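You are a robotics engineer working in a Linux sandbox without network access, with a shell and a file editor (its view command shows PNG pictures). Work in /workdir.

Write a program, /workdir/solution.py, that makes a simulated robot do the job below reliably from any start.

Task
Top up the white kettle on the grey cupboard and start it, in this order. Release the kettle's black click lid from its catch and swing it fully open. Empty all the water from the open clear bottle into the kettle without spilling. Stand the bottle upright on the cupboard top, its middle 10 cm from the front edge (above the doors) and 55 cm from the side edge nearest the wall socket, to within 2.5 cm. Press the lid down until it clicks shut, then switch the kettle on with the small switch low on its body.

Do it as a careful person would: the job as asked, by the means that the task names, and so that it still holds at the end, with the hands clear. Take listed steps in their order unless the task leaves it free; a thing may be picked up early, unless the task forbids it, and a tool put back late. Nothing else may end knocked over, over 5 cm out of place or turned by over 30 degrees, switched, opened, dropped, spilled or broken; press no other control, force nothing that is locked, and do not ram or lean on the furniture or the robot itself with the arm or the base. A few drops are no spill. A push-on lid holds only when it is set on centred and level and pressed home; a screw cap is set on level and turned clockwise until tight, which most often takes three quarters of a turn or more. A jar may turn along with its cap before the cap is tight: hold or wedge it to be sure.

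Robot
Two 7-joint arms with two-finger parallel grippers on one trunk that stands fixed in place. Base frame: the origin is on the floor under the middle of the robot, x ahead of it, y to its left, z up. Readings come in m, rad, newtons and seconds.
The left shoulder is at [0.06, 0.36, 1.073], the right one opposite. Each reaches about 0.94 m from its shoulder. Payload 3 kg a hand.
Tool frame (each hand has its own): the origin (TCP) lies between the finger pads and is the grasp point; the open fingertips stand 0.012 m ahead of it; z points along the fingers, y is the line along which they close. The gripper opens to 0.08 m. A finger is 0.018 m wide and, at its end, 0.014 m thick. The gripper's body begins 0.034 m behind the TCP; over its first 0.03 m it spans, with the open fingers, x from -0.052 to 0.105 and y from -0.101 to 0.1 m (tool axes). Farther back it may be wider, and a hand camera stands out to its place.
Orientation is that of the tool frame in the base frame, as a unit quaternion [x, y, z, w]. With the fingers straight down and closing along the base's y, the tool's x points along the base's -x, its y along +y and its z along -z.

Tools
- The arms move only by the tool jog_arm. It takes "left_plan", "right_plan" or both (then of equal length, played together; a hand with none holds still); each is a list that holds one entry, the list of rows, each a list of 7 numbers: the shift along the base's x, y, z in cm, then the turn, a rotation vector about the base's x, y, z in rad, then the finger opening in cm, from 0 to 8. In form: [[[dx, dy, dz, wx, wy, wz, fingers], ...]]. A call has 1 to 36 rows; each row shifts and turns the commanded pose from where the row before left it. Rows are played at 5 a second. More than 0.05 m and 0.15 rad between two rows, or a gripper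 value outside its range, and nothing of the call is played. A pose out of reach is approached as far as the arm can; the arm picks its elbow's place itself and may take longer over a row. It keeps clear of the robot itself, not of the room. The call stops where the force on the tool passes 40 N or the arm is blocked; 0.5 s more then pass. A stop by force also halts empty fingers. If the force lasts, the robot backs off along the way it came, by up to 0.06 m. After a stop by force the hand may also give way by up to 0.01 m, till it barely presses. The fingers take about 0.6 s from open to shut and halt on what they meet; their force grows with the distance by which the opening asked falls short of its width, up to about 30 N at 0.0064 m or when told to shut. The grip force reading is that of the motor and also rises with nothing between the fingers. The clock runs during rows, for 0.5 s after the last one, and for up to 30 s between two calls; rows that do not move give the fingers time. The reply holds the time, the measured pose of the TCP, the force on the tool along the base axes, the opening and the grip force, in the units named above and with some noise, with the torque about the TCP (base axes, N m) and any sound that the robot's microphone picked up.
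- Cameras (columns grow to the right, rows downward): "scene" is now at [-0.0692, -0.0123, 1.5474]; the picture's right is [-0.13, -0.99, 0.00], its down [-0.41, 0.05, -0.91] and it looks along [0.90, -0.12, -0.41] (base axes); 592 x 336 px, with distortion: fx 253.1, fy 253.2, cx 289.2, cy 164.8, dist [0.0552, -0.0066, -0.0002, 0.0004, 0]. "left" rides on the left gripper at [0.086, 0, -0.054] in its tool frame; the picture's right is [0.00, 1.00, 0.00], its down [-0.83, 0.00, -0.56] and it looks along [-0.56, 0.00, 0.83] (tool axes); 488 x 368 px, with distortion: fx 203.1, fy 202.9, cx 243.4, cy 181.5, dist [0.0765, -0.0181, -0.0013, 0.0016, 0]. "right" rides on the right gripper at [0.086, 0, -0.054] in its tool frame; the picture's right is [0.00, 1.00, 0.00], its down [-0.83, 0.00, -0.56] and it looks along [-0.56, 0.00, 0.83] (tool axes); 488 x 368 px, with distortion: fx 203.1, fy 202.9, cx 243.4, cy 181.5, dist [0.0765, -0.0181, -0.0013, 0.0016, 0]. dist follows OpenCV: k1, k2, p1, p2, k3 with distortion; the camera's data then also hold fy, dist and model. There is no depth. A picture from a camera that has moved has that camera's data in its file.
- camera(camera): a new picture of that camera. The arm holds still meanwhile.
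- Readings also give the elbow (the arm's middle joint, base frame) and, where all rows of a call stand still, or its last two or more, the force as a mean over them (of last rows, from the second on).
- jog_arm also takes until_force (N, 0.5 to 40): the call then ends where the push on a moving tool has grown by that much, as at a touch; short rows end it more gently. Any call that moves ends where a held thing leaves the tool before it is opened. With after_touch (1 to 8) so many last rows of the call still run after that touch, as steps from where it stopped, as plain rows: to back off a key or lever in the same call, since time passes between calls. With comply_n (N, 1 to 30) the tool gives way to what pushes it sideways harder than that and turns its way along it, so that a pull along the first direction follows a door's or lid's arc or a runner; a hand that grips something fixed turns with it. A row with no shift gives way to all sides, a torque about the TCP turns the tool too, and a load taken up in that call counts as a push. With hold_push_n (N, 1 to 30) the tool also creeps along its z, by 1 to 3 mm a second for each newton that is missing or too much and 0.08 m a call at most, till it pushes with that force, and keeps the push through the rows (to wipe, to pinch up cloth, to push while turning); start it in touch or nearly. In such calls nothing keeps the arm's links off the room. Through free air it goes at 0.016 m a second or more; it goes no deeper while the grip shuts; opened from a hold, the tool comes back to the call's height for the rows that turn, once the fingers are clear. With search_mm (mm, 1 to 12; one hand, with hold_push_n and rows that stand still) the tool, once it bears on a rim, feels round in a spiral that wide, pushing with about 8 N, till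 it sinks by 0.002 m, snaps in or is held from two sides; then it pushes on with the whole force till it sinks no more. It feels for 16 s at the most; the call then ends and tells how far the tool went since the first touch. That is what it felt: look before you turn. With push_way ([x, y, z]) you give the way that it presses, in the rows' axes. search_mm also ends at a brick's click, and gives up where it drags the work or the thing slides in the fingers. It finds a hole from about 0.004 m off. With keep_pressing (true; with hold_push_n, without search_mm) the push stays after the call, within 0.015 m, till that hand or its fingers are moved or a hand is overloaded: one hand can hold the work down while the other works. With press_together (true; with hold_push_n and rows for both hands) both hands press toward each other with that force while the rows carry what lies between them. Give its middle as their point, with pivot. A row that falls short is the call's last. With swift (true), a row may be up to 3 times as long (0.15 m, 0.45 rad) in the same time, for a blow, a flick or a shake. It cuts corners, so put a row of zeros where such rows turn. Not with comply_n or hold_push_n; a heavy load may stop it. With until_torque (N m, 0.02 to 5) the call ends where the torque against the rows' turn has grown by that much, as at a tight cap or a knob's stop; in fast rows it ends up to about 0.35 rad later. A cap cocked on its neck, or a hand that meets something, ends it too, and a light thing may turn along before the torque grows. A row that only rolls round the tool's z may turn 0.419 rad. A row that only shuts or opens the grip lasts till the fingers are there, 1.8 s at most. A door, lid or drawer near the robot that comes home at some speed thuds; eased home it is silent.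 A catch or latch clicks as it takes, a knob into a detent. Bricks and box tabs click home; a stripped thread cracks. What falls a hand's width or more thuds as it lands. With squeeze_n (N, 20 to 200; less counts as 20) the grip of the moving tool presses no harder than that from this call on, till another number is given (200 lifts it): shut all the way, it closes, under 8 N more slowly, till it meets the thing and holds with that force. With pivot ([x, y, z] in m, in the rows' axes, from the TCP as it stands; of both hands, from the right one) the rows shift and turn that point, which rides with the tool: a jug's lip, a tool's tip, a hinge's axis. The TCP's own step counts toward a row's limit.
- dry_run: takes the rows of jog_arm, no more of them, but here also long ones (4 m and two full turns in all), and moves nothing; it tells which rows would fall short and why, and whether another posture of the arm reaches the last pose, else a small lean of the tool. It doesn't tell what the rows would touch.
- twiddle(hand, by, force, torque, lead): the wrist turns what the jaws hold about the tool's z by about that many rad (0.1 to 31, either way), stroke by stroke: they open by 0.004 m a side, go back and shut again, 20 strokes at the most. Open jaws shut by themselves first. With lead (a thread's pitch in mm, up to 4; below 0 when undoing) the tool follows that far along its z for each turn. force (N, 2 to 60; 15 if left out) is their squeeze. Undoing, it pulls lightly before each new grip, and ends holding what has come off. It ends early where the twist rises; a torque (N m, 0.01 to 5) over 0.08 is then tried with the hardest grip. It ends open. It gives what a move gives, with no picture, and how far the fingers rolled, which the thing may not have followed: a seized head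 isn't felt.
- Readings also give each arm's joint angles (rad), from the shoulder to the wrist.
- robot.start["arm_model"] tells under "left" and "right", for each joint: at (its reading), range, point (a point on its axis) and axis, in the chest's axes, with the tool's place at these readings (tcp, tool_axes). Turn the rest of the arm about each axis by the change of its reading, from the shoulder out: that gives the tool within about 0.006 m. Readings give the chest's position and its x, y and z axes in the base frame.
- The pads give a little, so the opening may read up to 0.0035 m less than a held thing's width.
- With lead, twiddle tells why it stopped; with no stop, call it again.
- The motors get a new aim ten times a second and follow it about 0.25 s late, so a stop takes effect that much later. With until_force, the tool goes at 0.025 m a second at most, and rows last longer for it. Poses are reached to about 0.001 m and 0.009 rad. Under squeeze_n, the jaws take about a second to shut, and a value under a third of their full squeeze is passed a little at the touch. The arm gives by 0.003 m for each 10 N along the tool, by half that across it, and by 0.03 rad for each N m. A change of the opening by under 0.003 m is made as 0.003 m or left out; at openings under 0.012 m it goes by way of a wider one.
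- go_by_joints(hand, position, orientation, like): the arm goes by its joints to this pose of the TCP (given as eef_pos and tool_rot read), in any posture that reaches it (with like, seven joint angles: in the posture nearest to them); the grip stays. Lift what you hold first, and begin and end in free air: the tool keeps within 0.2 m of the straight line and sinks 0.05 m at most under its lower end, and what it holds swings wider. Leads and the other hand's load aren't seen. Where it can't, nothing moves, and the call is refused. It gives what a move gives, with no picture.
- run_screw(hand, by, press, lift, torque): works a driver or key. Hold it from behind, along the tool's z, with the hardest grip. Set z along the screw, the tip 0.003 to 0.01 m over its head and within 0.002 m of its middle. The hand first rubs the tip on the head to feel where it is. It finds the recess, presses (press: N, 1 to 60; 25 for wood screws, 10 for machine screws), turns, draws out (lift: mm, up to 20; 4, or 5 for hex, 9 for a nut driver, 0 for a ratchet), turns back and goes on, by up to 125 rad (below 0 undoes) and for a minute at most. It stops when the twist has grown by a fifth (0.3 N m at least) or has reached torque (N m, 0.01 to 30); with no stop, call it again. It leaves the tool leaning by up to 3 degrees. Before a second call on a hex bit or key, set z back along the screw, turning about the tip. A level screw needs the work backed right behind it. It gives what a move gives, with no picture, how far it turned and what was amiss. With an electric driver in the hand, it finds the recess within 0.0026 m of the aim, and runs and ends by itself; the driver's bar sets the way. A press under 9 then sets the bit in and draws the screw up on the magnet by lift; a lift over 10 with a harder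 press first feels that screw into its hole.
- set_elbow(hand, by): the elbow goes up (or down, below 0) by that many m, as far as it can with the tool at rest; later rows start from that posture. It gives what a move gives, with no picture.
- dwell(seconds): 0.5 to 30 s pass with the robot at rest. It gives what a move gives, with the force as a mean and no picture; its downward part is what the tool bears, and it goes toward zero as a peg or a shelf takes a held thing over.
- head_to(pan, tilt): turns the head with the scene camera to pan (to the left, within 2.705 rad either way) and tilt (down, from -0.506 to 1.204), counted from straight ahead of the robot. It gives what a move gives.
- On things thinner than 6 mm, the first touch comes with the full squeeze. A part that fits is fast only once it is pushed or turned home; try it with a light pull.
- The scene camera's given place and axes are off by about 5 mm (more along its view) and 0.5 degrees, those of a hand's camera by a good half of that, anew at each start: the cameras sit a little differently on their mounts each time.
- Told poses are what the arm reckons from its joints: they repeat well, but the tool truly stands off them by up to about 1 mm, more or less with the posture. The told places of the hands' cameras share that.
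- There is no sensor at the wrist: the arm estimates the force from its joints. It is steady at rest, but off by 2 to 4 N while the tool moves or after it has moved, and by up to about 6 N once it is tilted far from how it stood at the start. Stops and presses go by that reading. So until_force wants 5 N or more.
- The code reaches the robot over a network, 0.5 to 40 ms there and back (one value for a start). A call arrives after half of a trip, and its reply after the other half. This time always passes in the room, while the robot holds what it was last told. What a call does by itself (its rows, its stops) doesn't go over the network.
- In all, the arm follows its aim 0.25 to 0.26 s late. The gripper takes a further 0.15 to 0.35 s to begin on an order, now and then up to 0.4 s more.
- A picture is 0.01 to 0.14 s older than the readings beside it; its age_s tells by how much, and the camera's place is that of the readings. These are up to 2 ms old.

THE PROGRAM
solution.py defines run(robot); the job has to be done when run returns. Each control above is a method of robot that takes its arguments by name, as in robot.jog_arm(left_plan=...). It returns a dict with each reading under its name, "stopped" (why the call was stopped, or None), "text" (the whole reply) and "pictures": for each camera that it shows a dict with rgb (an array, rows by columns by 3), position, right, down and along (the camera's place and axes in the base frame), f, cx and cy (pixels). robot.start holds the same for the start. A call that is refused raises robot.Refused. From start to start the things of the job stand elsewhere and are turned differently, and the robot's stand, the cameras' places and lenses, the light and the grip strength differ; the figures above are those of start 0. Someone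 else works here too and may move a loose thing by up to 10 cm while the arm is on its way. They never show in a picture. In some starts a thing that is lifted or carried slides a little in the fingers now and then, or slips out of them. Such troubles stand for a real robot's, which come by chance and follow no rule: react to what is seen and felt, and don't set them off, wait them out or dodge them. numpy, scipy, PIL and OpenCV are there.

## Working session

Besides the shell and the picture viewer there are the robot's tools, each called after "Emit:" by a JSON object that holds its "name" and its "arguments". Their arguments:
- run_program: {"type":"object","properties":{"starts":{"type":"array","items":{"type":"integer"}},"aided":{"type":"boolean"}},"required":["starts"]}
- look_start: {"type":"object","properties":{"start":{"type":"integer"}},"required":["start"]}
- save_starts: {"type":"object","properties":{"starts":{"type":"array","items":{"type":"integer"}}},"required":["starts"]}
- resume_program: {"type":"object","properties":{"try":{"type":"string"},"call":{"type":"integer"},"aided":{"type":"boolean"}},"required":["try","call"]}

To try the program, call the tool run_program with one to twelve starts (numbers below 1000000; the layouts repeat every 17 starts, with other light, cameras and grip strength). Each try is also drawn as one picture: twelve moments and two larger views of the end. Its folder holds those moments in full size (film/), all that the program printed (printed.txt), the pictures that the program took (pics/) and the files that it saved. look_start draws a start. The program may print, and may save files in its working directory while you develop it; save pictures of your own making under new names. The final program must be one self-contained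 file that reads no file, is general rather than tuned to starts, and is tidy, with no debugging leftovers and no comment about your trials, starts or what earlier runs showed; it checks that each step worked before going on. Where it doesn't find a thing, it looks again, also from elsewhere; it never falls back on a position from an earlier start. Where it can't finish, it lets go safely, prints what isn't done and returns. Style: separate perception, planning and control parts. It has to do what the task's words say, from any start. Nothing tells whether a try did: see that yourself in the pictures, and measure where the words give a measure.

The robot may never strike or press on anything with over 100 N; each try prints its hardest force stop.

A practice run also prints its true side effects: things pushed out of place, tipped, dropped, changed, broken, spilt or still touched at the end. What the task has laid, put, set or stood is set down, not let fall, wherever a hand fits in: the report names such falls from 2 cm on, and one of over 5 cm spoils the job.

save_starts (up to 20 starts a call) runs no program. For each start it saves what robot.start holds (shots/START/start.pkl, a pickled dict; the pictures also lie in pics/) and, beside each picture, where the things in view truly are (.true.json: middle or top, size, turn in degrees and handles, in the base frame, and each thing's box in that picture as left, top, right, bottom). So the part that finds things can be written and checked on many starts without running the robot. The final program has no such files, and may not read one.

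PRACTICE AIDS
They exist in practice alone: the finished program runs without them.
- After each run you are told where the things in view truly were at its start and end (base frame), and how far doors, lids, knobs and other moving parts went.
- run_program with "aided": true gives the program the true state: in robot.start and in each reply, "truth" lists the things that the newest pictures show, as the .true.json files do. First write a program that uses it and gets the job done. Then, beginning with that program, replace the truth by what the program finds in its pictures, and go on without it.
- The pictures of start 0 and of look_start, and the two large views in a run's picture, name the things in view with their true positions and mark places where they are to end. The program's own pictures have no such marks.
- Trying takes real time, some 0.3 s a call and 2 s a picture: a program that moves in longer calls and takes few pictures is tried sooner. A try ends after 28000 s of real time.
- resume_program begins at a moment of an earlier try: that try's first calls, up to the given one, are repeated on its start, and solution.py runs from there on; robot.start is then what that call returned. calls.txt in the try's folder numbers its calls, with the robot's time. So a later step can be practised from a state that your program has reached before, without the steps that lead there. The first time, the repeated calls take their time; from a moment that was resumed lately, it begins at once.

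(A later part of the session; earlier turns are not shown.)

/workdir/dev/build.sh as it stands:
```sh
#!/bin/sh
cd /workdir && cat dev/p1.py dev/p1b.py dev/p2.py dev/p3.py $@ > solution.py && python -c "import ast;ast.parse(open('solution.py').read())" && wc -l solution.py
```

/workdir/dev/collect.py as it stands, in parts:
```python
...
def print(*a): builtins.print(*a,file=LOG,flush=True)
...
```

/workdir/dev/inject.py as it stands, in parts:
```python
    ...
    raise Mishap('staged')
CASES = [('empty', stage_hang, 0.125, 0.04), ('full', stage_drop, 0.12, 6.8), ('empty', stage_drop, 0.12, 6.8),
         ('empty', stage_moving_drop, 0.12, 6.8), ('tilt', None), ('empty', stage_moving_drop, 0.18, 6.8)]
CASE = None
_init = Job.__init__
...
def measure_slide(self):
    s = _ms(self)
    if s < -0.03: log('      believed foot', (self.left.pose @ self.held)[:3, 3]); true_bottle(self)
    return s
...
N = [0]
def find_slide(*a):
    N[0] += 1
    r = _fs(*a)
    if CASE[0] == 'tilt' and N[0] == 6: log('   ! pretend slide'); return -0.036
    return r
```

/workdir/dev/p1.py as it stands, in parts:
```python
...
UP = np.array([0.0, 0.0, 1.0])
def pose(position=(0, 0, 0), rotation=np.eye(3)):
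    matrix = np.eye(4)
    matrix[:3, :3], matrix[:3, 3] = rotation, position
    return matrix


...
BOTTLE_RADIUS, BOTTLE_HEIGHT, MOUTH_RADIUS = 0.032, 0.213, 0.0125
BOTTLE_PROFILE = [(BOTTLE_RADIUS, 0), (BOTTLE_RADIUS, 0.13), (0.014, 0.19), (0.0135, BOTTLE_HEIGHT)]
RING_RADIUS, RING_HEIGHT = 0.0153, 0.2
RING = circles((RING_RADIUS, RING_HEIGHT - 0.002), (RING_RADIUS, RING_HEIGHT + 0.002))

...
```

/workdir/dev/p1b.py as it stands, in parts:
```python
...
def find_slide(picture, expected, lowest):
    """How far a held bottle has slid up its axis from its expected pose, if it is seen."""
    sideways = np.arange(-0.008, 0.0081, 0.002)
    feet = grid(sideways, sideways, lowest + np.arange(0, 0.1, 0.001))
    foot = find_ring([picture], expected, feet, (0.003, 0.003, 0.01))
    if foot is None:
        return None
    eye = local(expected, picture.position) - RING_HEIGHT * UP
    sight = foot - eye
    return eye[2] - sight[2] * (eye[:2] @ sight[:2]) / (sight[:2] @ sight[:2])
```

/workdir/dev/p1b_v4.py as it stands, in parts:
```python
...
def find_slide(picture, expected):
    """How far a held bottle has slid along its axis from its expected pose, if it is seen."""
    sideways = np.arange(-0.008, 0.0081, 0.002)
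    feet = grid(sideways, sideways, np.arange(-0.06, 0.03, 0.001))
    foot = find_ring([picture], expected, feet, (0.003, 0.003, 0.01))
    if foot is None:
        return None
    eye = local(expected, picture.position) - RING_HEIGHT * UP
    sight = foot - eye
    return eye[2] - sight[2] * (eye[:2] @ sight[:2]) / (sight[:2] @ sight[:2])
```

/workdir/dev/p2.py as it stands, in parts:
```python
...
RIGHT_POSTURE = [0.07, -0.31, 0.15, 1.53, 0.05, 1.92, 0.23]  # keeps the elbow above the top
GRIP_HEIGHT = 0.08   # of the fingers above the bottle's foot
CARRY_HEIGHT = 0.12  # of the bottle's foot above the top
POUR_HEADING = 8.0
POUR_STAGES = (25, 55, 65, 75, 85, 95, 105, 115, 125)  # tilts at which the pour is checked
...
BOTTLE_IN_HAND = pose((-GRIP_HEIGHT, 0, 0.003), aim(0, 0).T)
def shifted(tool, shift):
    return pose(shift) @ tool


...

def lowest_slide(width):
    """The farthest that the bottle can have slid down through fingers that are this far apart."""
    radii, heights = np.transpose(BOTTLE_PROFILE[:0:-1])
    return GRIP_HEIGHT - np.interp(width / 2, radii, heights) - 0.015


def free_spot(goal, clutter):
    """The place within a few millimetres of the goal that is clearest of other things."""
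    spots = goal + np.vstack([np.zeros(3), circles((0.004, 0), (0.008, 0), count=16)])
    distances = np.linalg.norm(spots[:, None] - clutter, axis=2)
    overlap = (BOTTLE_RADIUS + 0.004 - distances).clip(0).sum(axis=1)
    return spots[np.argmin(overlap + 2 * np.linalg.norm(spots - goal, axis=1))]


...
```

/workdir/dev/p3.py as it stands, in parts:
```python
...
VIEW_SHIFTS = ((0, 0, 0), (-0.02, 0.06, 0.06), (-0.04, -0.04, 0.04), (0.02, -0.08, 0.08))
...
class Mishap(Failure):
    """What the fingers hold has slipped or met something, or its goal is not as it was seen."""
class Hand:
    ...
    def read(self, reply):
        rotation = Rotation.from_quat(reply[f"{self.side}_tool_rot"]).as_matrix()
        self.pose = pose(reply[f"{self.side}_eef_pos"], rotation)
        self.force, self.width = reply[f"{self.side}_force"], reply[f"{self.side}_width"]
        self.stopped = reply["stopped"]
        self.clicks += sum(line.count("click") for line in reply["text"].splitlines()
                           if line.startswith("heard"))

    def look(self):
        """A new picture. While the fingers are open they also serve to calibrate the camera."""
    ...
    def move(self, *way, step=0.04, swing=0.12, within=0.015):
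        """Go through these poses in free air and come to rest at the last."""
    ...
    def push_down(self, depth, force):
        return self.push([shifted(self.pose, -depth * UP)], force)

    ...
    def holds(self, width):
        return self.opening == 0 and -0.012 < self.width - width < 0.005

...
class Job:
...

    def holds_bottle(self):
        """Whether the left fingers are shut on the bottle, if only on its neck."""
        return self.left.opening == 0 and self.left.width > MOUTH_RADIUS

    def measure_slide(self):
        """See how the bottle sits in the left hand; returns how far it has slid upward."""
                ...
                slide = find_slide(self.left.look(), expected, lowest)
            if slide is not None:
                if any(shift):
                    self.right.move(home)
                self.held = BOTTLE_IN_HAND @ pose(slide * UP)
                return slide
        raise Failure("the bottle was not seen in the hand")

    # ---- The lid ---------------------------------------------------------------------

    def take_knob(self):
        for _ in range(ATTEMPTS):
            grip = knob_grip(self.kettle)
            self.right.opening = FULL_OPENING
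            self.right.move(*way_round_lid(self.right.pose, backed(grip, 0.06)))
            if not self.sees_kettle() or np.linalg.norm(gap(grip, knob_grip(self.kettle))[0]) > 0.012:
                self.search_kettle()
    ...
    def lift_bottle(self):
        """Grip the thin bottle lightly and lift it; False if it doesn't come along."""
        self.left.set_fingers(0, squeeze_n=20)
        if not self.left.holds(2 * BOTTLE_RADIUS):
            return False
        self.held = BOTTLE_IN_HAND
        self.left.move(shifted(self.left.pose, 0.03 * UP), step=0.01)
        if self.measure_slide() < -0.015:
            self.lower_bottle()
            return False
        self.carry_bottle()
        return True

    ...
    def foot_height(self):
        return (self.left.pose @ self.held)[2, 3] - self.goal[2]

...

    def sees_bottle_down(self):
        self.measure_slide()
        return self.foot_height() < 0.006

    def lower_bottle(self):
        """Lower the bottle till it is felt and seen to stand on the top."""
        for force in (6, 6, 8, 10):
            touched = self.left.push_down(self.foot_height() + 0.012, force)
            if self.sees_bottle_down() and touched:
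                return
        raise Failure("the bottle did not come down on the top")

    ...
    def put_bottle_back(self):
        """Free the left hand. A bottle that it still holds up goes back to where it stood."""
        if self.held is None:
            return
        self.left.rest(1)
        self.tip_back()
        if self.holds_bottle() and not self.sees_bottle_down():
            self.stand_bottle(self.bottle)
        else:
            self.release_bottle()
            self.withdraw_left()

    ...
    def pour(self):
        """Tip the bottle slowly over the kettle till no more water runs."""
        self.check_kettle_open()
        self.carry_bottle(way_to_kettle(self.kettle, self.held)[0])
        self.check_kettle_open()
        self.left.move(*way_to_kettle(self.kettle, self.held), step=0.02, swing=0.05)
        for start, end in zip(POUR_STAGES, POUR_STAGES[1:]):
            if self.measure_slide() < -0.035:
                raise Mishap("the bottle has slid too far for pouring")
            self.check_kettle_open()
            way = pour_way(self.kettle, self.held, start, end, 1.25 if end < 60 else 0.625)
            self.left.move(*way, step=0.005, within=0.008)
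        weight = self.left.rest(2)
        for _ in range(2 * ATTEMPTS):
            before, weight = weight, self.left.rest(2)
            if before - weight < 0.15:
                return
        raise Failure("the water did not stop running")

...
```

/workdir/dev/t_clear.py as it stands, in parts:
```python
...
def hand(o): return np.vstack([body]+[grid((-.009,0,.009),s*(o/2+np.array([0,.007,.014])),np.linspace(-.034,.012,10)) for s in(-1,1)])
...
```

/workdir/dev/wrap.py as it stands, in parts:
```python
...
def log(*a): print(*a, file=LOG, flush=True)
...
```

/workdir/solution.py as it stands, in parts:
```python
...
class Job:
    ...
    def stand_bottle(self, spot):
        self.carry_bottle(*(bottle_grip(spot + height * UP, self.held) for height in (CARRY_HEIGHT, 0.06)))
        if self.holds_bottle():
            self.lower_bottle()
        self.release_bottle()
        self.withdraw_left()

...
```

```bash
cd /workdir; cp dev/final_v4.py solution.py; for s in 6 7 8 9 10 11; do echo "=== $s"; grep -A14 -m1 "TRUE\|pretend" runs/034_start$s/log.txt | grep -v "^set_fingers<release" | sed 's/ q \[[^]]*\]//' | cut -c1-170; done
```

```text
=== 6
      TRUE [([0.715, 0.219, 1.006], 0, [0.899, 1.113])]
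rest<put_bottle_back<place_bottle t 131.2 l [0.7122, 0.2185, 1.1039] F [-0.3, -0.7, -4.0] w 0.0244 18.1  
   * find_slide None met  0.0s
   * find_slide None met  0.0s
measure_slide<measure_slide<sees_bottle_down t 132.8 r [0.6175, -0.1056, 1.2808] F [-1.4, 0.1, 2.2] w 0.0799 0.0  
   * find_slide None met  0.0s
   * find_slide None met  0.0s
measure_slide<measure_slide<sees_bottle_down t 134.5 r [0.598, -0.2064, 1.2618] F [-1.4, -1.1, 0.5] w 0.0799 0.1  
   * find_slide None met  0.0s
   * find_slide None met  0.0s
measure_slide<measure_slide<sees_bottle_down t 136.2 r [0.6574, -0.2457, 1.3018] F [-0.8, -1.0, 2.0] w 0.0799 0.0  
   * find_slide None met  0.0s
   * find_slide None met  0.0s
rest<put_bottle_back<let_go t 137.9 l [0.7123, 0.2185, 1.1039] F [-0.3, -0.3, -2.2] w 0.0244 17.1  
   * find_slide None met  0.0s
=== 7
      TRUE [([0.704, 0.092, 0.967], 0, [0.86, 1.073])]
rest<put_bottle_back<empty_bottle t 55.0 l [0.7012, 0.0908, 1.0639] F [-5.0, 1.3, -5.5] w 0.0258 19.2  
   * find_slide None met  0.0s
   * find_slide -0.1275 met 1.0 0.0s
      believed foot [0.7048 0.0906 0.8564]
      TRUE [([0.704, 0.092, 0.967], 0, [0.86, 1.073])]
withdraw_left<put_bottle_back<empty_bottle t 62.5 l [0.5912, 0.0788, 1.0931] F [-3.2, 1.6, -3.4] w 0.08 0.0  
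empty_bottle t 64.4 l [0.5552, 0.2015, 1.2407] F [-3.5, 0.7, -3.4] w 0.08 0.1  
search_kettle<empty_bottle t 66.1 r [0.5958, -0.2492, 1.3059] F [-0.5, 0.4, 1.1] w 0.08 0.2  
search_kettle<empty_bottle t 68.7 r [0.4507, -0.2495, 1.4001] F [0.1, -1.1, 1.4] w 0.08 0.0  
take_posture<search_kettle<empty_bottle t 73.5 r [0.4502, -0.2503, 1.3998] F [-0.1, -0.1, 0.9] w 0.08 0.1  
=== 8
      TRUE [([0.768, 0.182, 0.967], 0, [0.86, 1.073])]
rest<put_bottle_back<place_bottle t 123.2 l [0.7658, 0.1814, 1.0646] F [-1.8, -3.8, -1.2] w 0.0244 17.1  
   * find_slide None met  0.0s
   * find_slide None met  0.0s
measure_slide<measure_slide<sees_bottle_down t 124.9 r [0.6659, -0.1051, 1.2814] F [0.9, 1.0, -0.7] w 0.0798 0.1  
   * find_slide None met  0.0s
   * find_slide None met  0.0s
measure_slide<measure_slide<sees_bottle_down t 126.6 r [0.646, -0.2041, 1.2615] F [1.4, 2.5, -0.9] w 0.0798 0.1  
   * find_slide None met  0.0s
   * find_slide None met  0.0s
measure_slide<measure_slide<sees_bottle_down t 128.3 r [0.7062, -0.2441, 1.3015] F [0.8, 0.5, 0.7] w 0.0798 0.1  
   * find_slide None met  0.0s
   * find_slide None met  0.0s
rest<put_bottle_back<let_go t 130.0 l [0.7664, 0.1818, 1.0646] F [-2.0, -3.0, -0.8] w 0.0244 16.8  
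   * find_slide None met  0.0s
=== 9
      TRUE [([0.762, 0.18, 0.969], 16, [0.855, 1.083])]
rest<put_bottle_back<place_bottle t 119.0 l [0.761, 0.1987, 1.0588] F [5.9, 1.3, -0.2] w 0.026 18.9  
   * find_slide None met  0.0s
   * find_slide None met  0.0s
measure_slide<measure_slide<sees_bottle_down t 120.7 r [0.6665, -0.1538, 1.2821] F [-0.2, -0.4, 0.7] w 0.08 0.0  
   * find_slide None met  0.0s
   * find_slide None met  0.0s
measure_slide<measure_slide<sees_bottle_down t 122.4 r [0.646, -0.2542, 1.2616] F [-0.3, -0.9, -1.0] w 0.08 0.1  
   * find_slide None met  0.0s
   * find_slide None met  0.0s
measure_slide<measure_slide<sees_bottle_down t 124.1 r [0.7066, -0.2931, 1.3021] F [-0.9, -1.0, 0.1] w 0.08 0.0  
   * find_slide None met  0.0s
   * find_slide None met  0.0s
rest<put_bottle_back<let_go t 125.7 l [0.7611, 0.1987, 1.0586] F [5.1, 3.0, 1.7] w 0.0255 17.0  
   * find_slide None met  0.0s
=== 10
   ! pretend slide
      believed foot [0.7711 0.1701 1.0951]
      TRUE [([0.791, 0.028, 1.107], 85, [1.054, 1.161])]
rest<put_bottle_back<empty_bottle t 81.3 l [0.7839, 0.0552, 1.105] F [-2.9, -1.5, -2.1] w 0.0602 18.7  
tip_back<put_bottle_back<empty_bottle t 87.0 l [0.7554, 0.0771, 1.1503] F [-3.9, -1.4, -1.4] w 0.0601 19.1  
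   * find_slide -0.0005 met 1.0 0.0s
carry_bottle<carry_bottle<stand_bottle t 89.8 l [0.7358, 0.1467, 0.9994] F [-2.1, -0.6, -2.2] w 0.0601 18.5  
push<push_down<lower_bottle t 95.6 l [0.7363, 0.147, 0.939] F [-2.2, -1.9, 2.0] w 0.0601 18.4 stopped in row 26 (left hand): the force 
   * find_slide -0.0027 met 0.78 0.0s
withdraw_left<stand_bottle<put_bottle_back t 102.6 l [0.6277, 0.123, 0.9684] F [-1.6, -2.0, 1.9] w 0.08 0.1  
empty_bottle t 105.2 l [0.5543, 0.2526, 1.2406] F [-3.1, -1.0, 1.5] w 0.08 0.1  
=== 11
      TRUE [([0.789, 0.141, 0.892], 90, [0.855, 0.928])]
rest<put_bottle_back<place_bottle t 117.4 l [0.7115, 0.2841, 1.1222] F [0.7, 0.8, -1.3] w 0.0065 0.1  
withdraw_left<put_bottle_back<place_bottle t 124.8 l [0.6071, 0.2497, 1.1526] F [1.3, 1.0, -0.1] w 0.0797 0.2  
search_bottle<pick_up_bottle<place_bottle t 126.5 l [0.5555, 0.2506, 1.241] F [1.1, 2.5, -1.6] w 0.0797 0.1  
   * find_standing_bottle None met 0.4 0.7s
search_bottle<pick_up_bottle<place_bottle t 129.1 l [0.5353, 0.3711, 1.3009] F [1.6, 2.0, -1.6] w 0.0797 0.0  
   * find_standing_bottle None met 0.5 0.7s
search_bottle<pick_up_bottle<place_bottle t 132.0 l [0.5157, 0.1705, 1.2809] F [1.9, 2.4, -1.7] w 0.0797 0.1  
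   * find_standing_bottle None met 0.5 0.7s
search_bottle<pick_up_bottle<place_bottle t 134.3 l [0.5757, 0.09, 1.3204] F [0.9, 0.9, -2.1] w 0.0797 0.0  
   * find_standing_bottle None met 0.25 0.7s
```

```bash
cd /workdir; python - <<'EOF'
from PIL import Image
import glob
ims=[]
for d in ('034_start6','034_start8','034_start9'):
    for c in ('left','right'):
        f=sorted(glob.glob(f'runs/{d}/pics/*_{c}.png'))
        f=f[-1] if c=='left' else f[-8]
        print(f); ims.append(Image.open(f))
W,H=ims[0].size
o=Image.new('RGB',(3*W,2*H))
for i,m in enumerate(ims): o.paste(m,((i//2)*W,(i%2)*H))
o.save('/tmp/n.png')
EOF
```

```text
runs/034_start6/pics/122_left.png
runs/034_start6/pics/098_right.png
runs/034_start8/pics/114_left.png
runs/034_start8/pics/091_right.png
runs/034_start9/pics/113_left.png
runs/034_start9/pics/090_right.png
```

View /tmp/n.png

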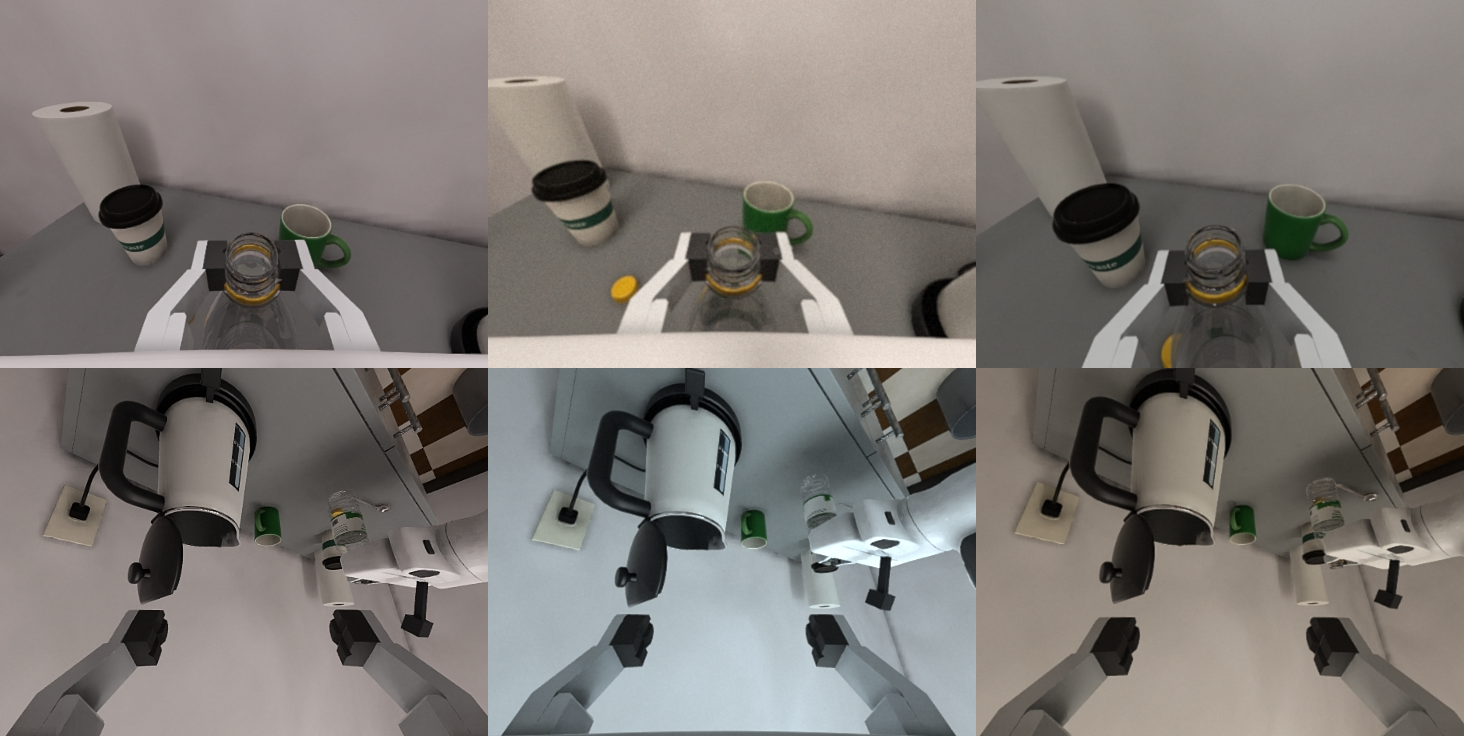

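```bash
cd /workdir; cp dev/p1b_v4.py dev/p1b.py; python - <<'EOF'
def sub(path, pairs):
    s = open(path).read()
    for a, b in pairs:
        assert s.count(a) == 1, (path, a, s.count(a))
        s = s.replace(a, b)
    open(path, 'w').write(s)
sub('dev/p1b.py', [('np.arange(-0.06, 0.03, 0.001)', 'np.arange(-0.075, 0.03, 0.001)'),
 ('''    return eye[2] - sight[2] * (eye[:2] @ sight[:2]) / (sight[:2] @ sight[:2])
''', '''    return eye[2] - sight[2] * (eye[:2] @ sight[:2]) / (sight[:2] @ sight[:2])


def slide_from_width(width):
    """How far the bottle has slid if fingers this far apart sit on its shoulder or its neck."""
    radii, heights = np.transpose(BOTTLE_PROFILE[:0:-1])
    return GRIP_HEIGHT - np.interp(width / 2, radii, heights)
''')])
sub('dev/p1.py', [('''RING_RADIUS, RING_HEIGHT = 0.0153, 0.2
''', '''GRIP_HEIGHT = 0.08
RING_RADIUS, RING_HEIGHT = 0.0153, 0.2
''')])
s = open('dev/p2.py').read()
a = s.index('def lowest_slide'); b = s.index('def free_spot')
s = s[:a] + s[b:]
s = s.replace("GRIP_HEIGHT = 0.08   # of the fingers above the bottle's foot\n", "")
open('dev/p2.py', 'w').write(s)

s = open('dev/p3.py').read()
a = s.index('    def holds_bottle'); b = s.index('    # ---- The lid ---')
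s = s[:a] + '''    def see_slide(self):
        """How far the bottle has slid upward in the left hand; None if it isn't seen."""
        home = self.right.pose
        for shift in VIEW_SHIFTS:
            if any(shift):
                self.right.move(shifted(home, shift))
            slide = find_slide(self.right.look(), self.left.pose @ BOTTLE_IN_HAND)
            if slide is not None:
                break
        if any(shift):
            self.right.move(home)
        return slide

    def holds_bottle(self):
        """Whether the left fingers are shut on the bottle, if only on its neck."""
        return self.left.opening == 0 and self.left.width > MOUTH_RADIUS

    def measure_grip(self):
        """Learn how the bottle sits in the left hand; returns its slide, None if that isn't seen."""
        if not self.holds_bottle():
            raise Mishap("the bottle has left the fingers")
        on_body = self.left.holds(2 * BOTTLE_RADIUS)
        slide = self.see_slide() if on_body else slide_from_width(self.left.width)
        if slide is not None:
            self.held = BOTTLE_IN_HAND @ pose(slide * UP)
        return slide

    def grip_is_sound(self, play):
        """Whether the bottle is seen to have slid down by less than this."""
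        slide = self.measure_grip()
        return slide is not None and slide > -play

''' + s[b:]
open('dev/p3.py', 'w').write(s)
sub('dev/p3.py', [
('        if self.measure_slide() < -0.015:\n', '        if not self.grip_is_sound(0.015):\n'),
('''    def sees_bottle_down(self):
        self.measure_slide()
        return self.foot_height() < 0.006

''', ''),
('''            touched = self.left.push_down(self.foot_height() + 0.012, force)
            if self.sees_bottle_down() and touched:
''', '''            touched = self.left.push_down(max(0, self.foot_height()) + 0.02, force)
            self.measure_grip()
            if touched and self.foot_height() < 0.006:
'''),
('''        """Free the left hand. A bottle that it still holds up goes back to where it stood."""
''', '''        """Free the left hand; a bottle that is still in its fingers goes back to where it stood."""
'''),
('''        if self.holds_bottle() and not self.sees_bottle_down():
''', '''        if self.holds_bottle():
            self.measure_grip()
'''),
('''            if self.measure_slide() < -0.035:
                raise Mishap("the bottle has slid too far for pouring")
''', '''            if not self.grip_is_sound(0.035):
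                raise Mishap("the bottle does not sit well enough for pouring")
'''),
])
s = open('dev/inject.py').read()
s = s.replace('measure_slide', 'measure_grip').replace("if s < -0.03:", "if s is not None and s < -0.03:")
s = s.replace('''CASE = None''', '''CASES = [('empty', stage_hang, 0.125, 0.04), ('full', stage_drop, 0.12, 6.8), ('empty', stage_drop, 0.12, 6.8),
         ('empty', stage_moving_drop, 0.12, 6.8), ('blind', None), ('full', stage_hang, 0.075, 0.0)]
CASE = None''')
s = s.replace("    return r\n", "    if CASE[0] == 'blind' and N[0] >= 5: log('   ! blind'); return None\n    return r\n")
open('dev/inject.py', 'w').write(s)
EOF
grep -n "measure_slide" dev/p*.py | grep -v v4
dev/build.sh dev/wrap.py dev/inject.py
```

```text
1238 solution.py
```

Emit:
{"name": "run_program", "arguments": {"starts": [6,7,8,9,10,11], "aided": true}}

```text
start 6: the program ran to its end; ended at 225 s after 140 calls; force stops 0; side effects: none; picture: runs/035_start6/film.png
truly, at the start (base frame, m): kettle lid middle [0.811, -0.105, 1.075], turned to -0.0 degrees (shut 0.0, open 82.0); water bottle middle [0.716, 0.229, 0.966], turned -90.0 degrees; kettle middle [0.81, -0.133, 0.974], turned -90.0 degrees; drinks cupboard top top [0.827, 0.2, 0.86], turned -90.0 degrees; kettle switch middle [0.713, -0.157, 0.898], turned to 0.0 degrees (shut 0.0, open 14.0)
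truly, at the end (base frame, m): kettle lid middle [0.812, -0.106, 1.075], turned to -0.0 degrees (shut 0.0, open 82.0); water bottle middle [0.712, 0.248, 0.966], turned -89.0 degrees; kettle middle [0.811, -0.134, 0.974], turned -91.0 degrees; drinks cupboard top top [0.827, 0.2, 0.86], turned -90.0 degrees; kettle switch middle [0.715, -0.156, 0.888], turned to 14.0 degrees (shut 0.0, open 14.0); kettle base middle [0.81, -0.102, 0.871], turned -90.0 degrees; teaspoon middle [0.69, 0.36, 0.867], turned 110.0 degrees; kettle cord middle [0.957, -0.191, 0.9]; lid middle [0.77, 0.33, 0.866], turned 90.0 degrees; cup lid middle [0.85, 0.45, 0.979], turned -90.0 degrees; kettle plug middle [1.022, -0.24, 0.99], turned -90.0 degrees
truly, parts that move: kettle lid turns from 0 (shut) to 82 (open) degrees: -0 at the start, -0 to 82 on the way, -0 at the end; kettle switch turns from 0 (shut) to 14 (open) degrees: 0 at the start, 0 to 14 on the way, 14 at the end
CASE empty stage_hang (0.125, 0.04)
Done: the kettle is topped up, shut and switched on, and the bottle stands at its place.

start 7: the program ran to its end; ended at 224 s after 141 calls; force stops 0; side effects: none; picture: runs/035_start7/film.png
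truly, at the start (base frame, m): kettle lid middle [0.811, -0.155, 1.075], turned to -0.0 degrees (shut 0.0, open 82.0); water bottle middle [0.704, 0.091, 0.966], turned 157.0 degrees; kettle middle [0.81, -0.183, 0.974], turned -90.0 degrees; drinks cupboard top top [0.827, 0.15, 0.86], turned -90.0 degrees; kettle switch middle [0.714, -0.207, 0.898], turned to 0.0 degrees (shut 0.0, open 14.0)
truly, at the end (base frame, m): kettle lid middle [0.812, -0.155, 1.075], turned to -0.0 degrees (shut 0.0, open 82.0); water bottle middle [0.714, 0.199, 0.966], turned 166.0 degrees; kettle middle [0.811, -0.183, 0.974], turned -91.0 degrees; drinks cupboard top top [0.827, 0.15, 0.86], turned -90.0 degrees; kettle switch middle [0.715, -0.205, 0.888], turned to 14.0 degrees (shut 0.0, open 14.0); kettle base middle [0.81, -0.152, 0.871], turned -90.0 degrees; kettle cord middle [0.957, -0.241, 0.9]; teaspoon middle [0.69, 0.348, 0.867], turned 110.0 degrees; lid middle [0.77, 0.318, 0.866], turned 90.0 degrees; kettle plug middle [1.022, -0.29, 0.99], turned -90.0 degrees
truly, parts that move: kettle lid turns from 0 (shut) to 82 (open) degrees: -0 at the start, -0 to 82 on the way, -0 at the end; kettle switch turns from 0 (shut) to 14 (open) degrees: 0 at the start, 0 to 14 on the way, 14 at the end
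CASE full stage_drop (0.12, 6.8)
Done: the kettle is topped up, shut and switched on, and the bottle stands at its place.

start 8: the program ran to its end; ended at 217 s after 132 calls; force stops 0; side effects: none; picture: runs/035_start8/film.png
truly, at the start (base frame, m): kettle lid middle [0.861, -0.105, 1.075], turned to -0.0 degrees (shut 0.0, open 82.0); water bottle middle [0.77, 0.155, 0.966], turned 121.0 degrees; kettle middle [0.86, -0.133, 0.974], turned -90.0 degrees; kettle switch middle [0.763, -0.157, 0.898], turned to 0.0 degrees (shut 0.0, open 14.0)
truly, at the end (base frame, m): kettle lid middle [0.861, -0.106, 1.075], turned to -0.0 degrees (shut 0.0, open 82.0); water bottle middle [0.763, 0.248, 0.966], turned 126.0 degrees; kettle middle [0.86, -0.134, 0.974], turned -90.0 degrees; drinks cupboard top top [0.877, 0.2, 0.86], turned -90.0 degrees; kettle switch middle [0.765, -0.157, 0.888], turned to 14.0 degrees (shut 0.0, open 14.0); kettle base middle [0.86, -0.102, 0.871], turned -90.0 degrees; kettle cord middle [1.007, -0.191, 0.9]; teaspoon middle [0.74, 0.38, 0.867], turned 110.0 degrees; lid middle [0.82, 0.35, 0.866], turned 90.0 degrees; kettle plug middle [1.072, -0.24, 0.99], turned -90.0 degrees; cup lid middle [0.9, 0.47, 0.979], turned -90.0 degrees
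truly, parts that move: kettle lid turns from 0 (shut) to 82 (open) degrees: -0 at the start, -0 to 82 on the way, -0 at the end; kettle switch turns from 0 (shut) to 14 (open) degrees: 0 at the start, 0 to 14 on the way, 14 at the end
CASE empty stage_drop (0.12, 6.8)
Done: the kettle is topped up, shut and switched on, and the bottle stands at its place.

start 9: the program ran to its end; ended at 213 s after 132 calls; force stops 0; side effects: water was dropped, not set down; picture: runs/035_start9/film.png
truly, at the start (base frame, m): kettle lid middle [0.861, -0.155, 1.075], turned to -0.0 degrees (shut 0.0, open 82.0); water bottle middle [0.765, 0.141, 0.966], turned -64.0 degrees; kettle middle [0.86, -0.183, 0.974], turned -90.0 degrees; drinks cupboard top top [0.877, 0.15, 0.86], turned -90.0 degrees; kettle switch middle [0.764, -0.207, 0.898], turned to 0.0 degrees (shut 0.0, open 14.0)
truly, at the end (base frame, m): kettle lid middle [0.861, -0.155, 1.075], turned to -0.0 degrees (shut 0.0, open 82.0); water bottle middle [0.763, 0.202, 0.966], turned -59.0 degrees; kettle middle [0.86, -0.183, 0.974], turned -90.0 degrees; drinks cupboard top top [0.877, 0.15, 0.86], turned -90.0 degrees; kettle switch middle [0.765, -0.206, 0.888], turned to 14.0 degrees (shut 0.0, open 14.0); kettle base middle [0.86, -0.152, 0.871], turned -90.0 degrees; teaspoon middle [0.706, 0.28, 0.867], turned 110.0 degrees; cup lid middle [0.866, 0.37, 0.979], turned -90.0 degrees; lid middle [0.786, 0.25, 0.866], turned 90.0 degrees; kettle cord middle [1.007, -0.241, 0.9]; kettle plug middle [1.072, -0.29, 0.99], turned -90.0 degrees
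truly, parts that move: kettle lid turns from 0 (shut) to 82 (open) degrees: -0 at the start, -0 to 82 on the way, -0 at the end; kettle switch turns from 0 (shut) to 14 (open) degrees: 0 at the start, 0 to 14 on the way, 14 at the end
CASE empty stage_moving_drop (0.12, 6.8)
Done: the kettle is topped up, shut and switched on, and the bottle stands at its place.

start 10: the program ran to its end; ended at 437 s after 370 calls; force stops 0; side effects: none; picture: runs/035_start10/film.png
truly, at the start (base frame, m): kettle lid middle [0.811, -0.105, 1.075], turned to -0.0 degrees (shut 0.0, open 82.0); water bottle middle [0.739, 0.148, 0.966], turned -30.0 degrees; kettle middle [0.81, -0.133, 0.974], turned -90.0 degrees; drinks cupboard top top [0.827, 0.2, 0.86], turned -90.0 degrees; kettle switch middle [0.713, -0.157, 0.898], turned to 0.0 degrees (shut 0.0, open 14.0)
truly, at the end (base frame, m): kettle lid middle [0.811, -0.155, 1.132], turned to 82.0 degrees (shut 0.0, open 82.0); water bottle middle [0.74, 0.135, 0.966], turned -34.0 degrees; kettle middle [0.81, -0.133, 0.974], turned -90.0 degrees; drinks cupboard top top [0.827, 0.2, 0.86], turned -90.0 degrees; kettle switch middle [0.714, -0.157, 0.898], turned to 0.0 degrees (shut 0.0, open 14.0)
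truly, parts that move: kettle lid turns from 0 (shut) to 82 (open) degrees: -0 at the start, -0 to 82 on the way, 82 at the end; kettle switch turns from 0 (shut) to 14 (open) degrees: 0 at the start, 0 to 0 on the way, 0 at the end
CASE blind  ()
Stopped: the bottle could not be picked up. Not done: empty the bottle into the kettle; stand the bottle at its place; shut the lid; switch the kettle on.

start 11: the program ran to its end; ended at 231 s after 150 calls; force stops 0; side effects: none; picture: runs/035_start11/film.png
truly, at the start (base frame, m): kettle lid middle [0.811, -0.105, 1.075], turned to -0.0 degrees (shut 0.0, open 82.0); water bottle middle [0.719, 0.257, 0.966], turned -68.0 degrees; kettle middle [0.81, -0.133, 0.974], turned -90.0 degrees; drinks cupboard top top [0.827, 0.2, 0.86], turned -90.0 degrees; kettle switch middle [0.713, -0.157, 0.898], turned to 0.0 degrees (shut 0.0, open 14.0)
truly, at the end (base frame, m): kettle lid middle [0.81, -0.106, 1.075], turned to -0.0 degrees (shut 0.0, open 82.0); water bottle middle [0.711, 0.249, 0.966], turned -69.0 degrees; kettle middle [0.81, -0.134, 0.974], turned -90.0 degrees; drinks cupboard top top [0.827, 0.2, 0.86], turned -90.0 degrees; kettle switch middle [0.714, -0.157, 0.888], turned to 14.0 degrees (shut 0.0, open 14.0); kettle base middle [0.81, -0.102, 0.871], turned -90.0 degrees; kettle cord middle [0.957, -0.191, 0.9]; teaspoon middle [0.69, 0.401, 0.867], turned 110.0 degrees; kettle plug middle [1.022, -0.24, 0.99], turned -90.0 degrees; lid middle [0.77, 0.371, 0.866], turned 90.0 degrees
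truly, parts that move: kettle lid turns from 0 (shut) to 82 (open) degrees: -0 at the start, -0 to 81.9 on the way, -0 at the end; kettle switch turns from 0 (shut) to 14 (open) degrees: 0 at the start, 0 to 14 on the way, 14 at the end
CASE full stage_hang (0.075, 0.0)
Done: the kettle is topped up, shut and switched on, and the bottle stands at its place.
```

```bash
cd /workdir; cp dev/final_v4.py solution.py; for s in 6 7 8 9 11; do echo "=== $s"; grep -A16 -m1 "TRUE\|pretend" runs/035_start$s/log.txt | grep -v "^set_fingers<release" | sed 's/ q \[[^]]*\]//' | cut -c1-170; done; echo; grep -A40 -m1 blind$ runs/035_start10/log.txt | grep -v "^set_fingers<release\|find_slide" | sed 's/ q \[[^]]*\]//' | cut -c1-170; tail -12 runs/035_start10/log.txt | sed 's/ q \[[^]]*\]//' | cut -c1-170
```

```text
=== 6
      TRUE [([0.713, 0.22, 1.007], 1, [0.9, 1.114])]
rest<put_bottle_back<place_bottle t 129.9 l [0.7129, 0.2187, 1.1042] F [-1.0, 0.0, -2.4] w 0.0245 17.5  
      believed foot [0.7158 0.2196 0.8912]
      TRUE [([0.713, 0.22, 1.007], 1, [0.9, 1.114])]
carry_bottle<carry_bottle<stand_bottle t 132.5 l [0.7141, 0.2288, 1.1332] F [-0.5, 0.0, -1.3] w 0.0245 17.3  
push<push_down<lower_bottle t 139.3 l [0.7148, 0.229, 1.0643] F [0.7, 1.1, -0.1] w 0.0245 17.3 stopped in row 31 (left hand): the force 
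      believed foot [0.7177 0.2299 0.8513]
      TRUE [([0.714, 0.23, 0.967], 1, [0.86, 1.074])]
withdraw_left<stand_bottle<put_bottle_back t 146.7 l [0.6091, 0.1959, 1.0942] F [0.7, 1.0, -1.7] w 0.0794 0.1  
search_bottle<pick_up_bottle<place_bottle t 148.6 l [0.5569, 0.25, 1.2413] F [-0.6, -0.2, -0.7] w 0.0794 0.1  
   * find_standing_bottle [0.7142 0.2324 0.8597] met 0.94 0.6s
   * find_clutter 29 met  0.0s
reach_bottle<pick_up_bottle<place_bottle t 151.5 l [0.5592, 0.1823, 1.0395] F [0.5, 0.4, -1.1] w 0.0794 0.0  
=== 7
      TRUE [([0.703, 0.092, 0.966], 0, [0.86, 1.073])]
rest<put_bottle_back<empty_bottle t 53.5 l [0.701, 0.0907, 1.0625] F [-3.6, 0.8, -5.6] w 0.026 18.9  
      believed foot [0.704  0.091  0.8495]
      TRUE [([0.703, 0.092, 0.966], 0, [0.86, 1.073])]
carry_bottle<carry_bottle<stand_bottle t 56.5 l [0.7013, 0.0909, 1.1326] F [-4.6, 1.0, -8.9] w 0.0258 18.5  
push<push_down<lower_bottle t 63.2 l [0.7013, 0.0906, 1.0627] F [-3.6, 1.1, -6.0] w 0.026 19.0 stopped in row 31 (left hand): the force 
      believed foot [0.7043 0.0912 0.8497]
      TRUE [([0.704, 0.092, 0.967], 0, [0.86, 1.073])]
withdraw_left<stand_bottle<put_bottle_back t 70.8 l [0.5912, 0.0791, 1.0927] F [-3.0, 1.9, -2.3] w 0.08 0.0  
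empty_bottle t 72.7 l [0.5557, 0.2019, 1.2404] F [-4.0, -0.3, -3.9] w 0.08 0.1  
search_kettle<empty_bottle t 74.2 r [0.5965, -0.2492, 1.3047] F [-1.7, -1.0, 1.5] w 0.08 0.0  
search_kettle<empty_bottle t 76.7 r [0.451, -0.249, 1.3997] F [-0.2, -1.3, 0.8] w 0.08 0.0  
take_posture<search_kettle<empty_bottle t 81.3 r [0.45, -0.2498, 1.4] F [0.3, 0.4, 0.1] w 0.08 0.0  
=== 8
      TRUE [([0.767, 0.182, 0.967], 0, [0.86, 1.073])]
rest<put_bottle_back<place_bottle t 119.2 l [0.7665, 0.1817, 1.064] F [-2.0, -5.6, 1.2] w 0.0244 17.7  
      believed foot [0.7699 0.181  0.851 ]
      TRUE [([0.767, 0.182, 0.967], 0, [0.86, 1.073])]
carry_bottle<carry_bottle<stand_bottle t 122.4 l [0.77, 0.1547, 1.1339] F [-0.7, -5.1, -0.5] w 0.0244 17.8  
push<push_down<lower_bottle t 129.4 l [0.7706, 0.1554, 1.0639] F [1.2, -4.7, -0.3] w 0.0244 17.2 stopped in row 32 (left hand): the force 
      believed foot [0.7737 0.157  0.8509]
      TRUE [([0.771, 0.156, 0.967], 1, [0.86, 1.073])]
withdraw_left<stand_bottle<put_bottle_back t 136.8 l [0.663, 0.1299, 1.0939] F [1.3, -4.0, -0.5] w 0.0798 0.0  
search_bottle<pick_up_bottle<place_bottle t 138.8 l [0.6061, 0.2523, 1.2418] F [-0.1, -1.8, -0.7] w 0.0798 0.1  
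   * find_standing_bottle [0.7708 0.1575 0.8606] met 0.95 0.6s
   * find_clutter 0 met  0.0s
reach_bottle<pick_up_bottle<place_bottle t 141.8 l [0.6118, 0.1208, 1.0405] F [0.0, -2.1, 0.4] w 0.0798 0.0  
=== 9
      TRUE [([0.754, 0.175, 0.969], 12, [0.857, 1.08])]
rest<put_bottle_back<place_bottle t 117.5 l [0.7608, 0.1989, 1.0594] F [4.6, 0.4, 0.4] w 0.0278 18.8  
      believed foot [0.764  0.1971 0.8648]
      TRUE [([0.758, 0.183, 0.969], 10, [0.857, 1.081])]
carry_bottle<carry_bottle<stand_bottle t 120.7 l [0.7624, 0.1399, 1.1128] F [5.9, 4.3, -2.6] w 0.0247 19.7  
push<push_down<lower_bottle t 126.1 l [0.7628, 0.1402, 1.0588] F [6.2, 3.3, -1.4] w 0.0247 19.9 stopped in row 24 (left hand): the force 
      believed foot [0.7664 0.1436 0.8458]
      TRUE [([0.757, 0.142, 0.967], 2, [0.86, 1.075])]
withdraw_left<stand_bottle<put_bottle_back t 133.5 l [0.6546, 0.1178, 1.0878] F [4.7, 1.3, -3.9] w 0.08 0.0  
search_bottle<pick_up_bottle<place_bottle t 135.4 l [0.606, 0.2019, 1.2408] F [3.7, 2.6, -3.9] w 0.08 0.0  
   * find_standing_bottle [0.7536 0.1446 0.8595] met 0.7 0.6s
   * find_clutter 340 met  0.0s
reach_bottle<pick_up_bottle<place_bottle t 138.3 l [0.5942, 0.1106, 1.0391] F [4.2, 2.2, -3.4] w 0.08 0.0  
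=== 11
      TRUE [([0.719, 0.258, 0.966], 0, [0.86, 1.073])]
rest<put_bottle_back<empty_bottle t 60.4 l [0.7154, 0.2572, 1.0144] F [1.5, 1.6, -0.6] w 0.0533 18.3  
   * find_slide -0.0764 met 0.89 0.0s
      believed foot [0.7182 0.2582 0.858 ]
      TRUE [([0.719, 0.258, 0.966], 0, [0.86, 1.073])]
carry_bottle<carry_bottle<stand_bottle t 63.2 l [0.7164, 0.2574, 1.0755] F [1.8, 1.2, -6.5] w 0.0533 18.6  
push<push_down<lower_bottle t 69.2 l [0.716, 0.2573, 1.0146] F [1.8, 1.2, -5.2] w 0.0533 17.6 stopped in row 27 (left hand): the force 
   * find_slide -0.0765 met 0.89 0.0s
      believed foot [0.7188 0.2583 0.8581]
      TRUE [([0.72, 0.259, 0.967], 0, [0.86, 1.073])]
withdraw_left<stand_bottle<put_bottle_back t 76.2 l [0.6127, 0.2193, 1.0441] F [3.3, 2.0, -1.8] w 0.0799 0.1  
empty_bottle t 78.3 l [0.5554, 0.2522, 1.241] F [2.0, 0.7, 0.5] w 0.0799 0.1  
search_kettle<empty_bottle t 80.1 r [0.5971, -0.1996, 1.3052] F [1.0, 0.5, -1.4] w 0.0799 0.1  

   ! blind
see_slide<measure_grip<measure_grip t 75.8 r [0.6153, -0.1014, 1.2802] F [-0.5, -0.3, -3.4] w 0.0799 0.0  
   ! blind
see_slide<measure_grip<measure_grip t 77.4 r [0.5959, -0.2019, 1.2603] F [-1.0, -0.7, -3.0] w 0.0799 0.1  
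   ! blind
see_slide<measure_grip<measure_grip t 79.0 r [0.6563, -0.2428, 1.301] F [-0.9, 0.1, -3.6] w 0.0799 0.0  
   ! blind
see_slide<measure_grip<measure_grip t 80.6 r [0.6355, -0.1617, 1.2197] F [0.6, -0.3, -2.5] w 0.0799 0.1  
rest<put_bottle_back<empty_bottle t 82.1 l [0.7848, 0.0541, 1.0931] F [-2.7, -0.3, -2.2] w 0.0604 17.2  
tip_back<put_bottle_back<empty_bottle t 87.2 l [0.7535, 0.0917, 1.1306] F [-3.9, -2.0, -2.2] w 0.0602 16.7  
   ! blind
see_slide<measure_grip<measure_grip t 88.8 r [0.6155, -0.1018, 1.2798] F [-0.2, -1.5, -2.0] w 0.0799 0.1  
   ! blind
see_slide<measure_grip<measure_grip t 90.4 r [0.5948, -0.202, 1.26] F [-0.5, -0.7, -1.1] w 0.0799 0.1  
   ! blind
see_slide<measure_grip<measure_grip t 92.0 r [0.6559, -0.2414, 1.2997] F [-1.0, 0.3, -2.9] w 0.0799 0.0  
   ! blind
see_slide<measure_grip<measure_grip t 93.5 r [0.6359, -0.1618, 1.2193] F [-1.2, -0.6, -2.7] w 0.0799 0.0  
carry_bottle<carry_bottle<stand_bottle t 96.0 l [0.7359, 0.1469, 1.0015] F [-3.3, -1.9, -2.6] w 0.0602 17.1  
push<push_down<lower_bottle t 102.3 l [0.736, 0.1466, 0.9396] F [-1.9, -1.9, -2.0] w 0.0602 17.1 stopped in row 29 (left hand): the force 
   ! blind
see_slide<measure_grip<measure_grip t 103.9 r [0.6155, -0.1018, 1.2796] F [-1.3, -0.1, -3.2] w 0.0799 0.0  
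   ! blind
see_slide<measure_grip<measure_grip t 105.5 r [0.5961, -0.2016, 1.2591] F [0.1, -0.3, -2.8] w 0.0799 0.0  
   ! blind
see_slide<measure_grip<measure_grip t 107.1 r [0.6559, -0.2421, 1.2995] F [-1.1, 0.7, -3.6] w 0.0799 0.2  
   ! blind
see_slide<measure_grip<measure_grip t 108.7 r [0.6358, -0.1613, 1.2191] F [-0.5, -1.4, -1.9] w 0.0799 0.0  
   * find_slide -0.0038 met 0.89 0.0s
   ! blind
see_slide<measure_grip<measure_grip t 421.8 r [0.6367, -0.1613, 1.2218] F [0.7, -0.4, -1.7] w 0.0799 0.0  
set_fingers<release_bottle<pick_up_bottle t 423.1 l [0.7373, 0.1344, 0.9396] F [-2.9, -0.8, 2.3] w 0.0625 0.1  
set_fingers<release_bottle<pick_up_bottle t 424.3 l [0.7372, 0.1344, 0.9396] F [-2.8, -0.9, 2.4] w 0.0655 0.0  
set_fingers<release_bottle<pick_up_bottle t 425.5 l [0.7372, 0.1344, 0.9396] F [-2.9, -0.9, 2.3] w 0.0695 0.2  
set_fingers<release_bottle<pick_up_bottle t 426.7 l [0.7372, 0.1344, 0.9396] F [-2.8, -0.9, 2.3] w 0.0794 0.0  
withdraw_left<pick_up_bottle<empty_bottle t 428.8 l [0.6295, 0.1138, 0.9691] F [-1.5, -1.9, 1.4] w 0.0794 0.1  
set_fingers<let_go t 429.5 r [0.6367, -0.1612, 1.2218] F [0.5, 0.3, -2.1] w 0.0799 0.0  
let_go t 431.8 r [0.5977, -0.1975, 1.3063] F [0.7, -0.7, -4.1] w 0.0799 0.1  
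set_fingers<let_go t 432.6 l [0.6296, 0.1138, 0.9691] F [-1.6, -1.4, 1.6] w 0.0794 0.1  
let_go t 436.7 l [0.5319, 0.0948, 1.2217] F [-2.6, -2.1, -0.2] w 0.0794 0.1  
```

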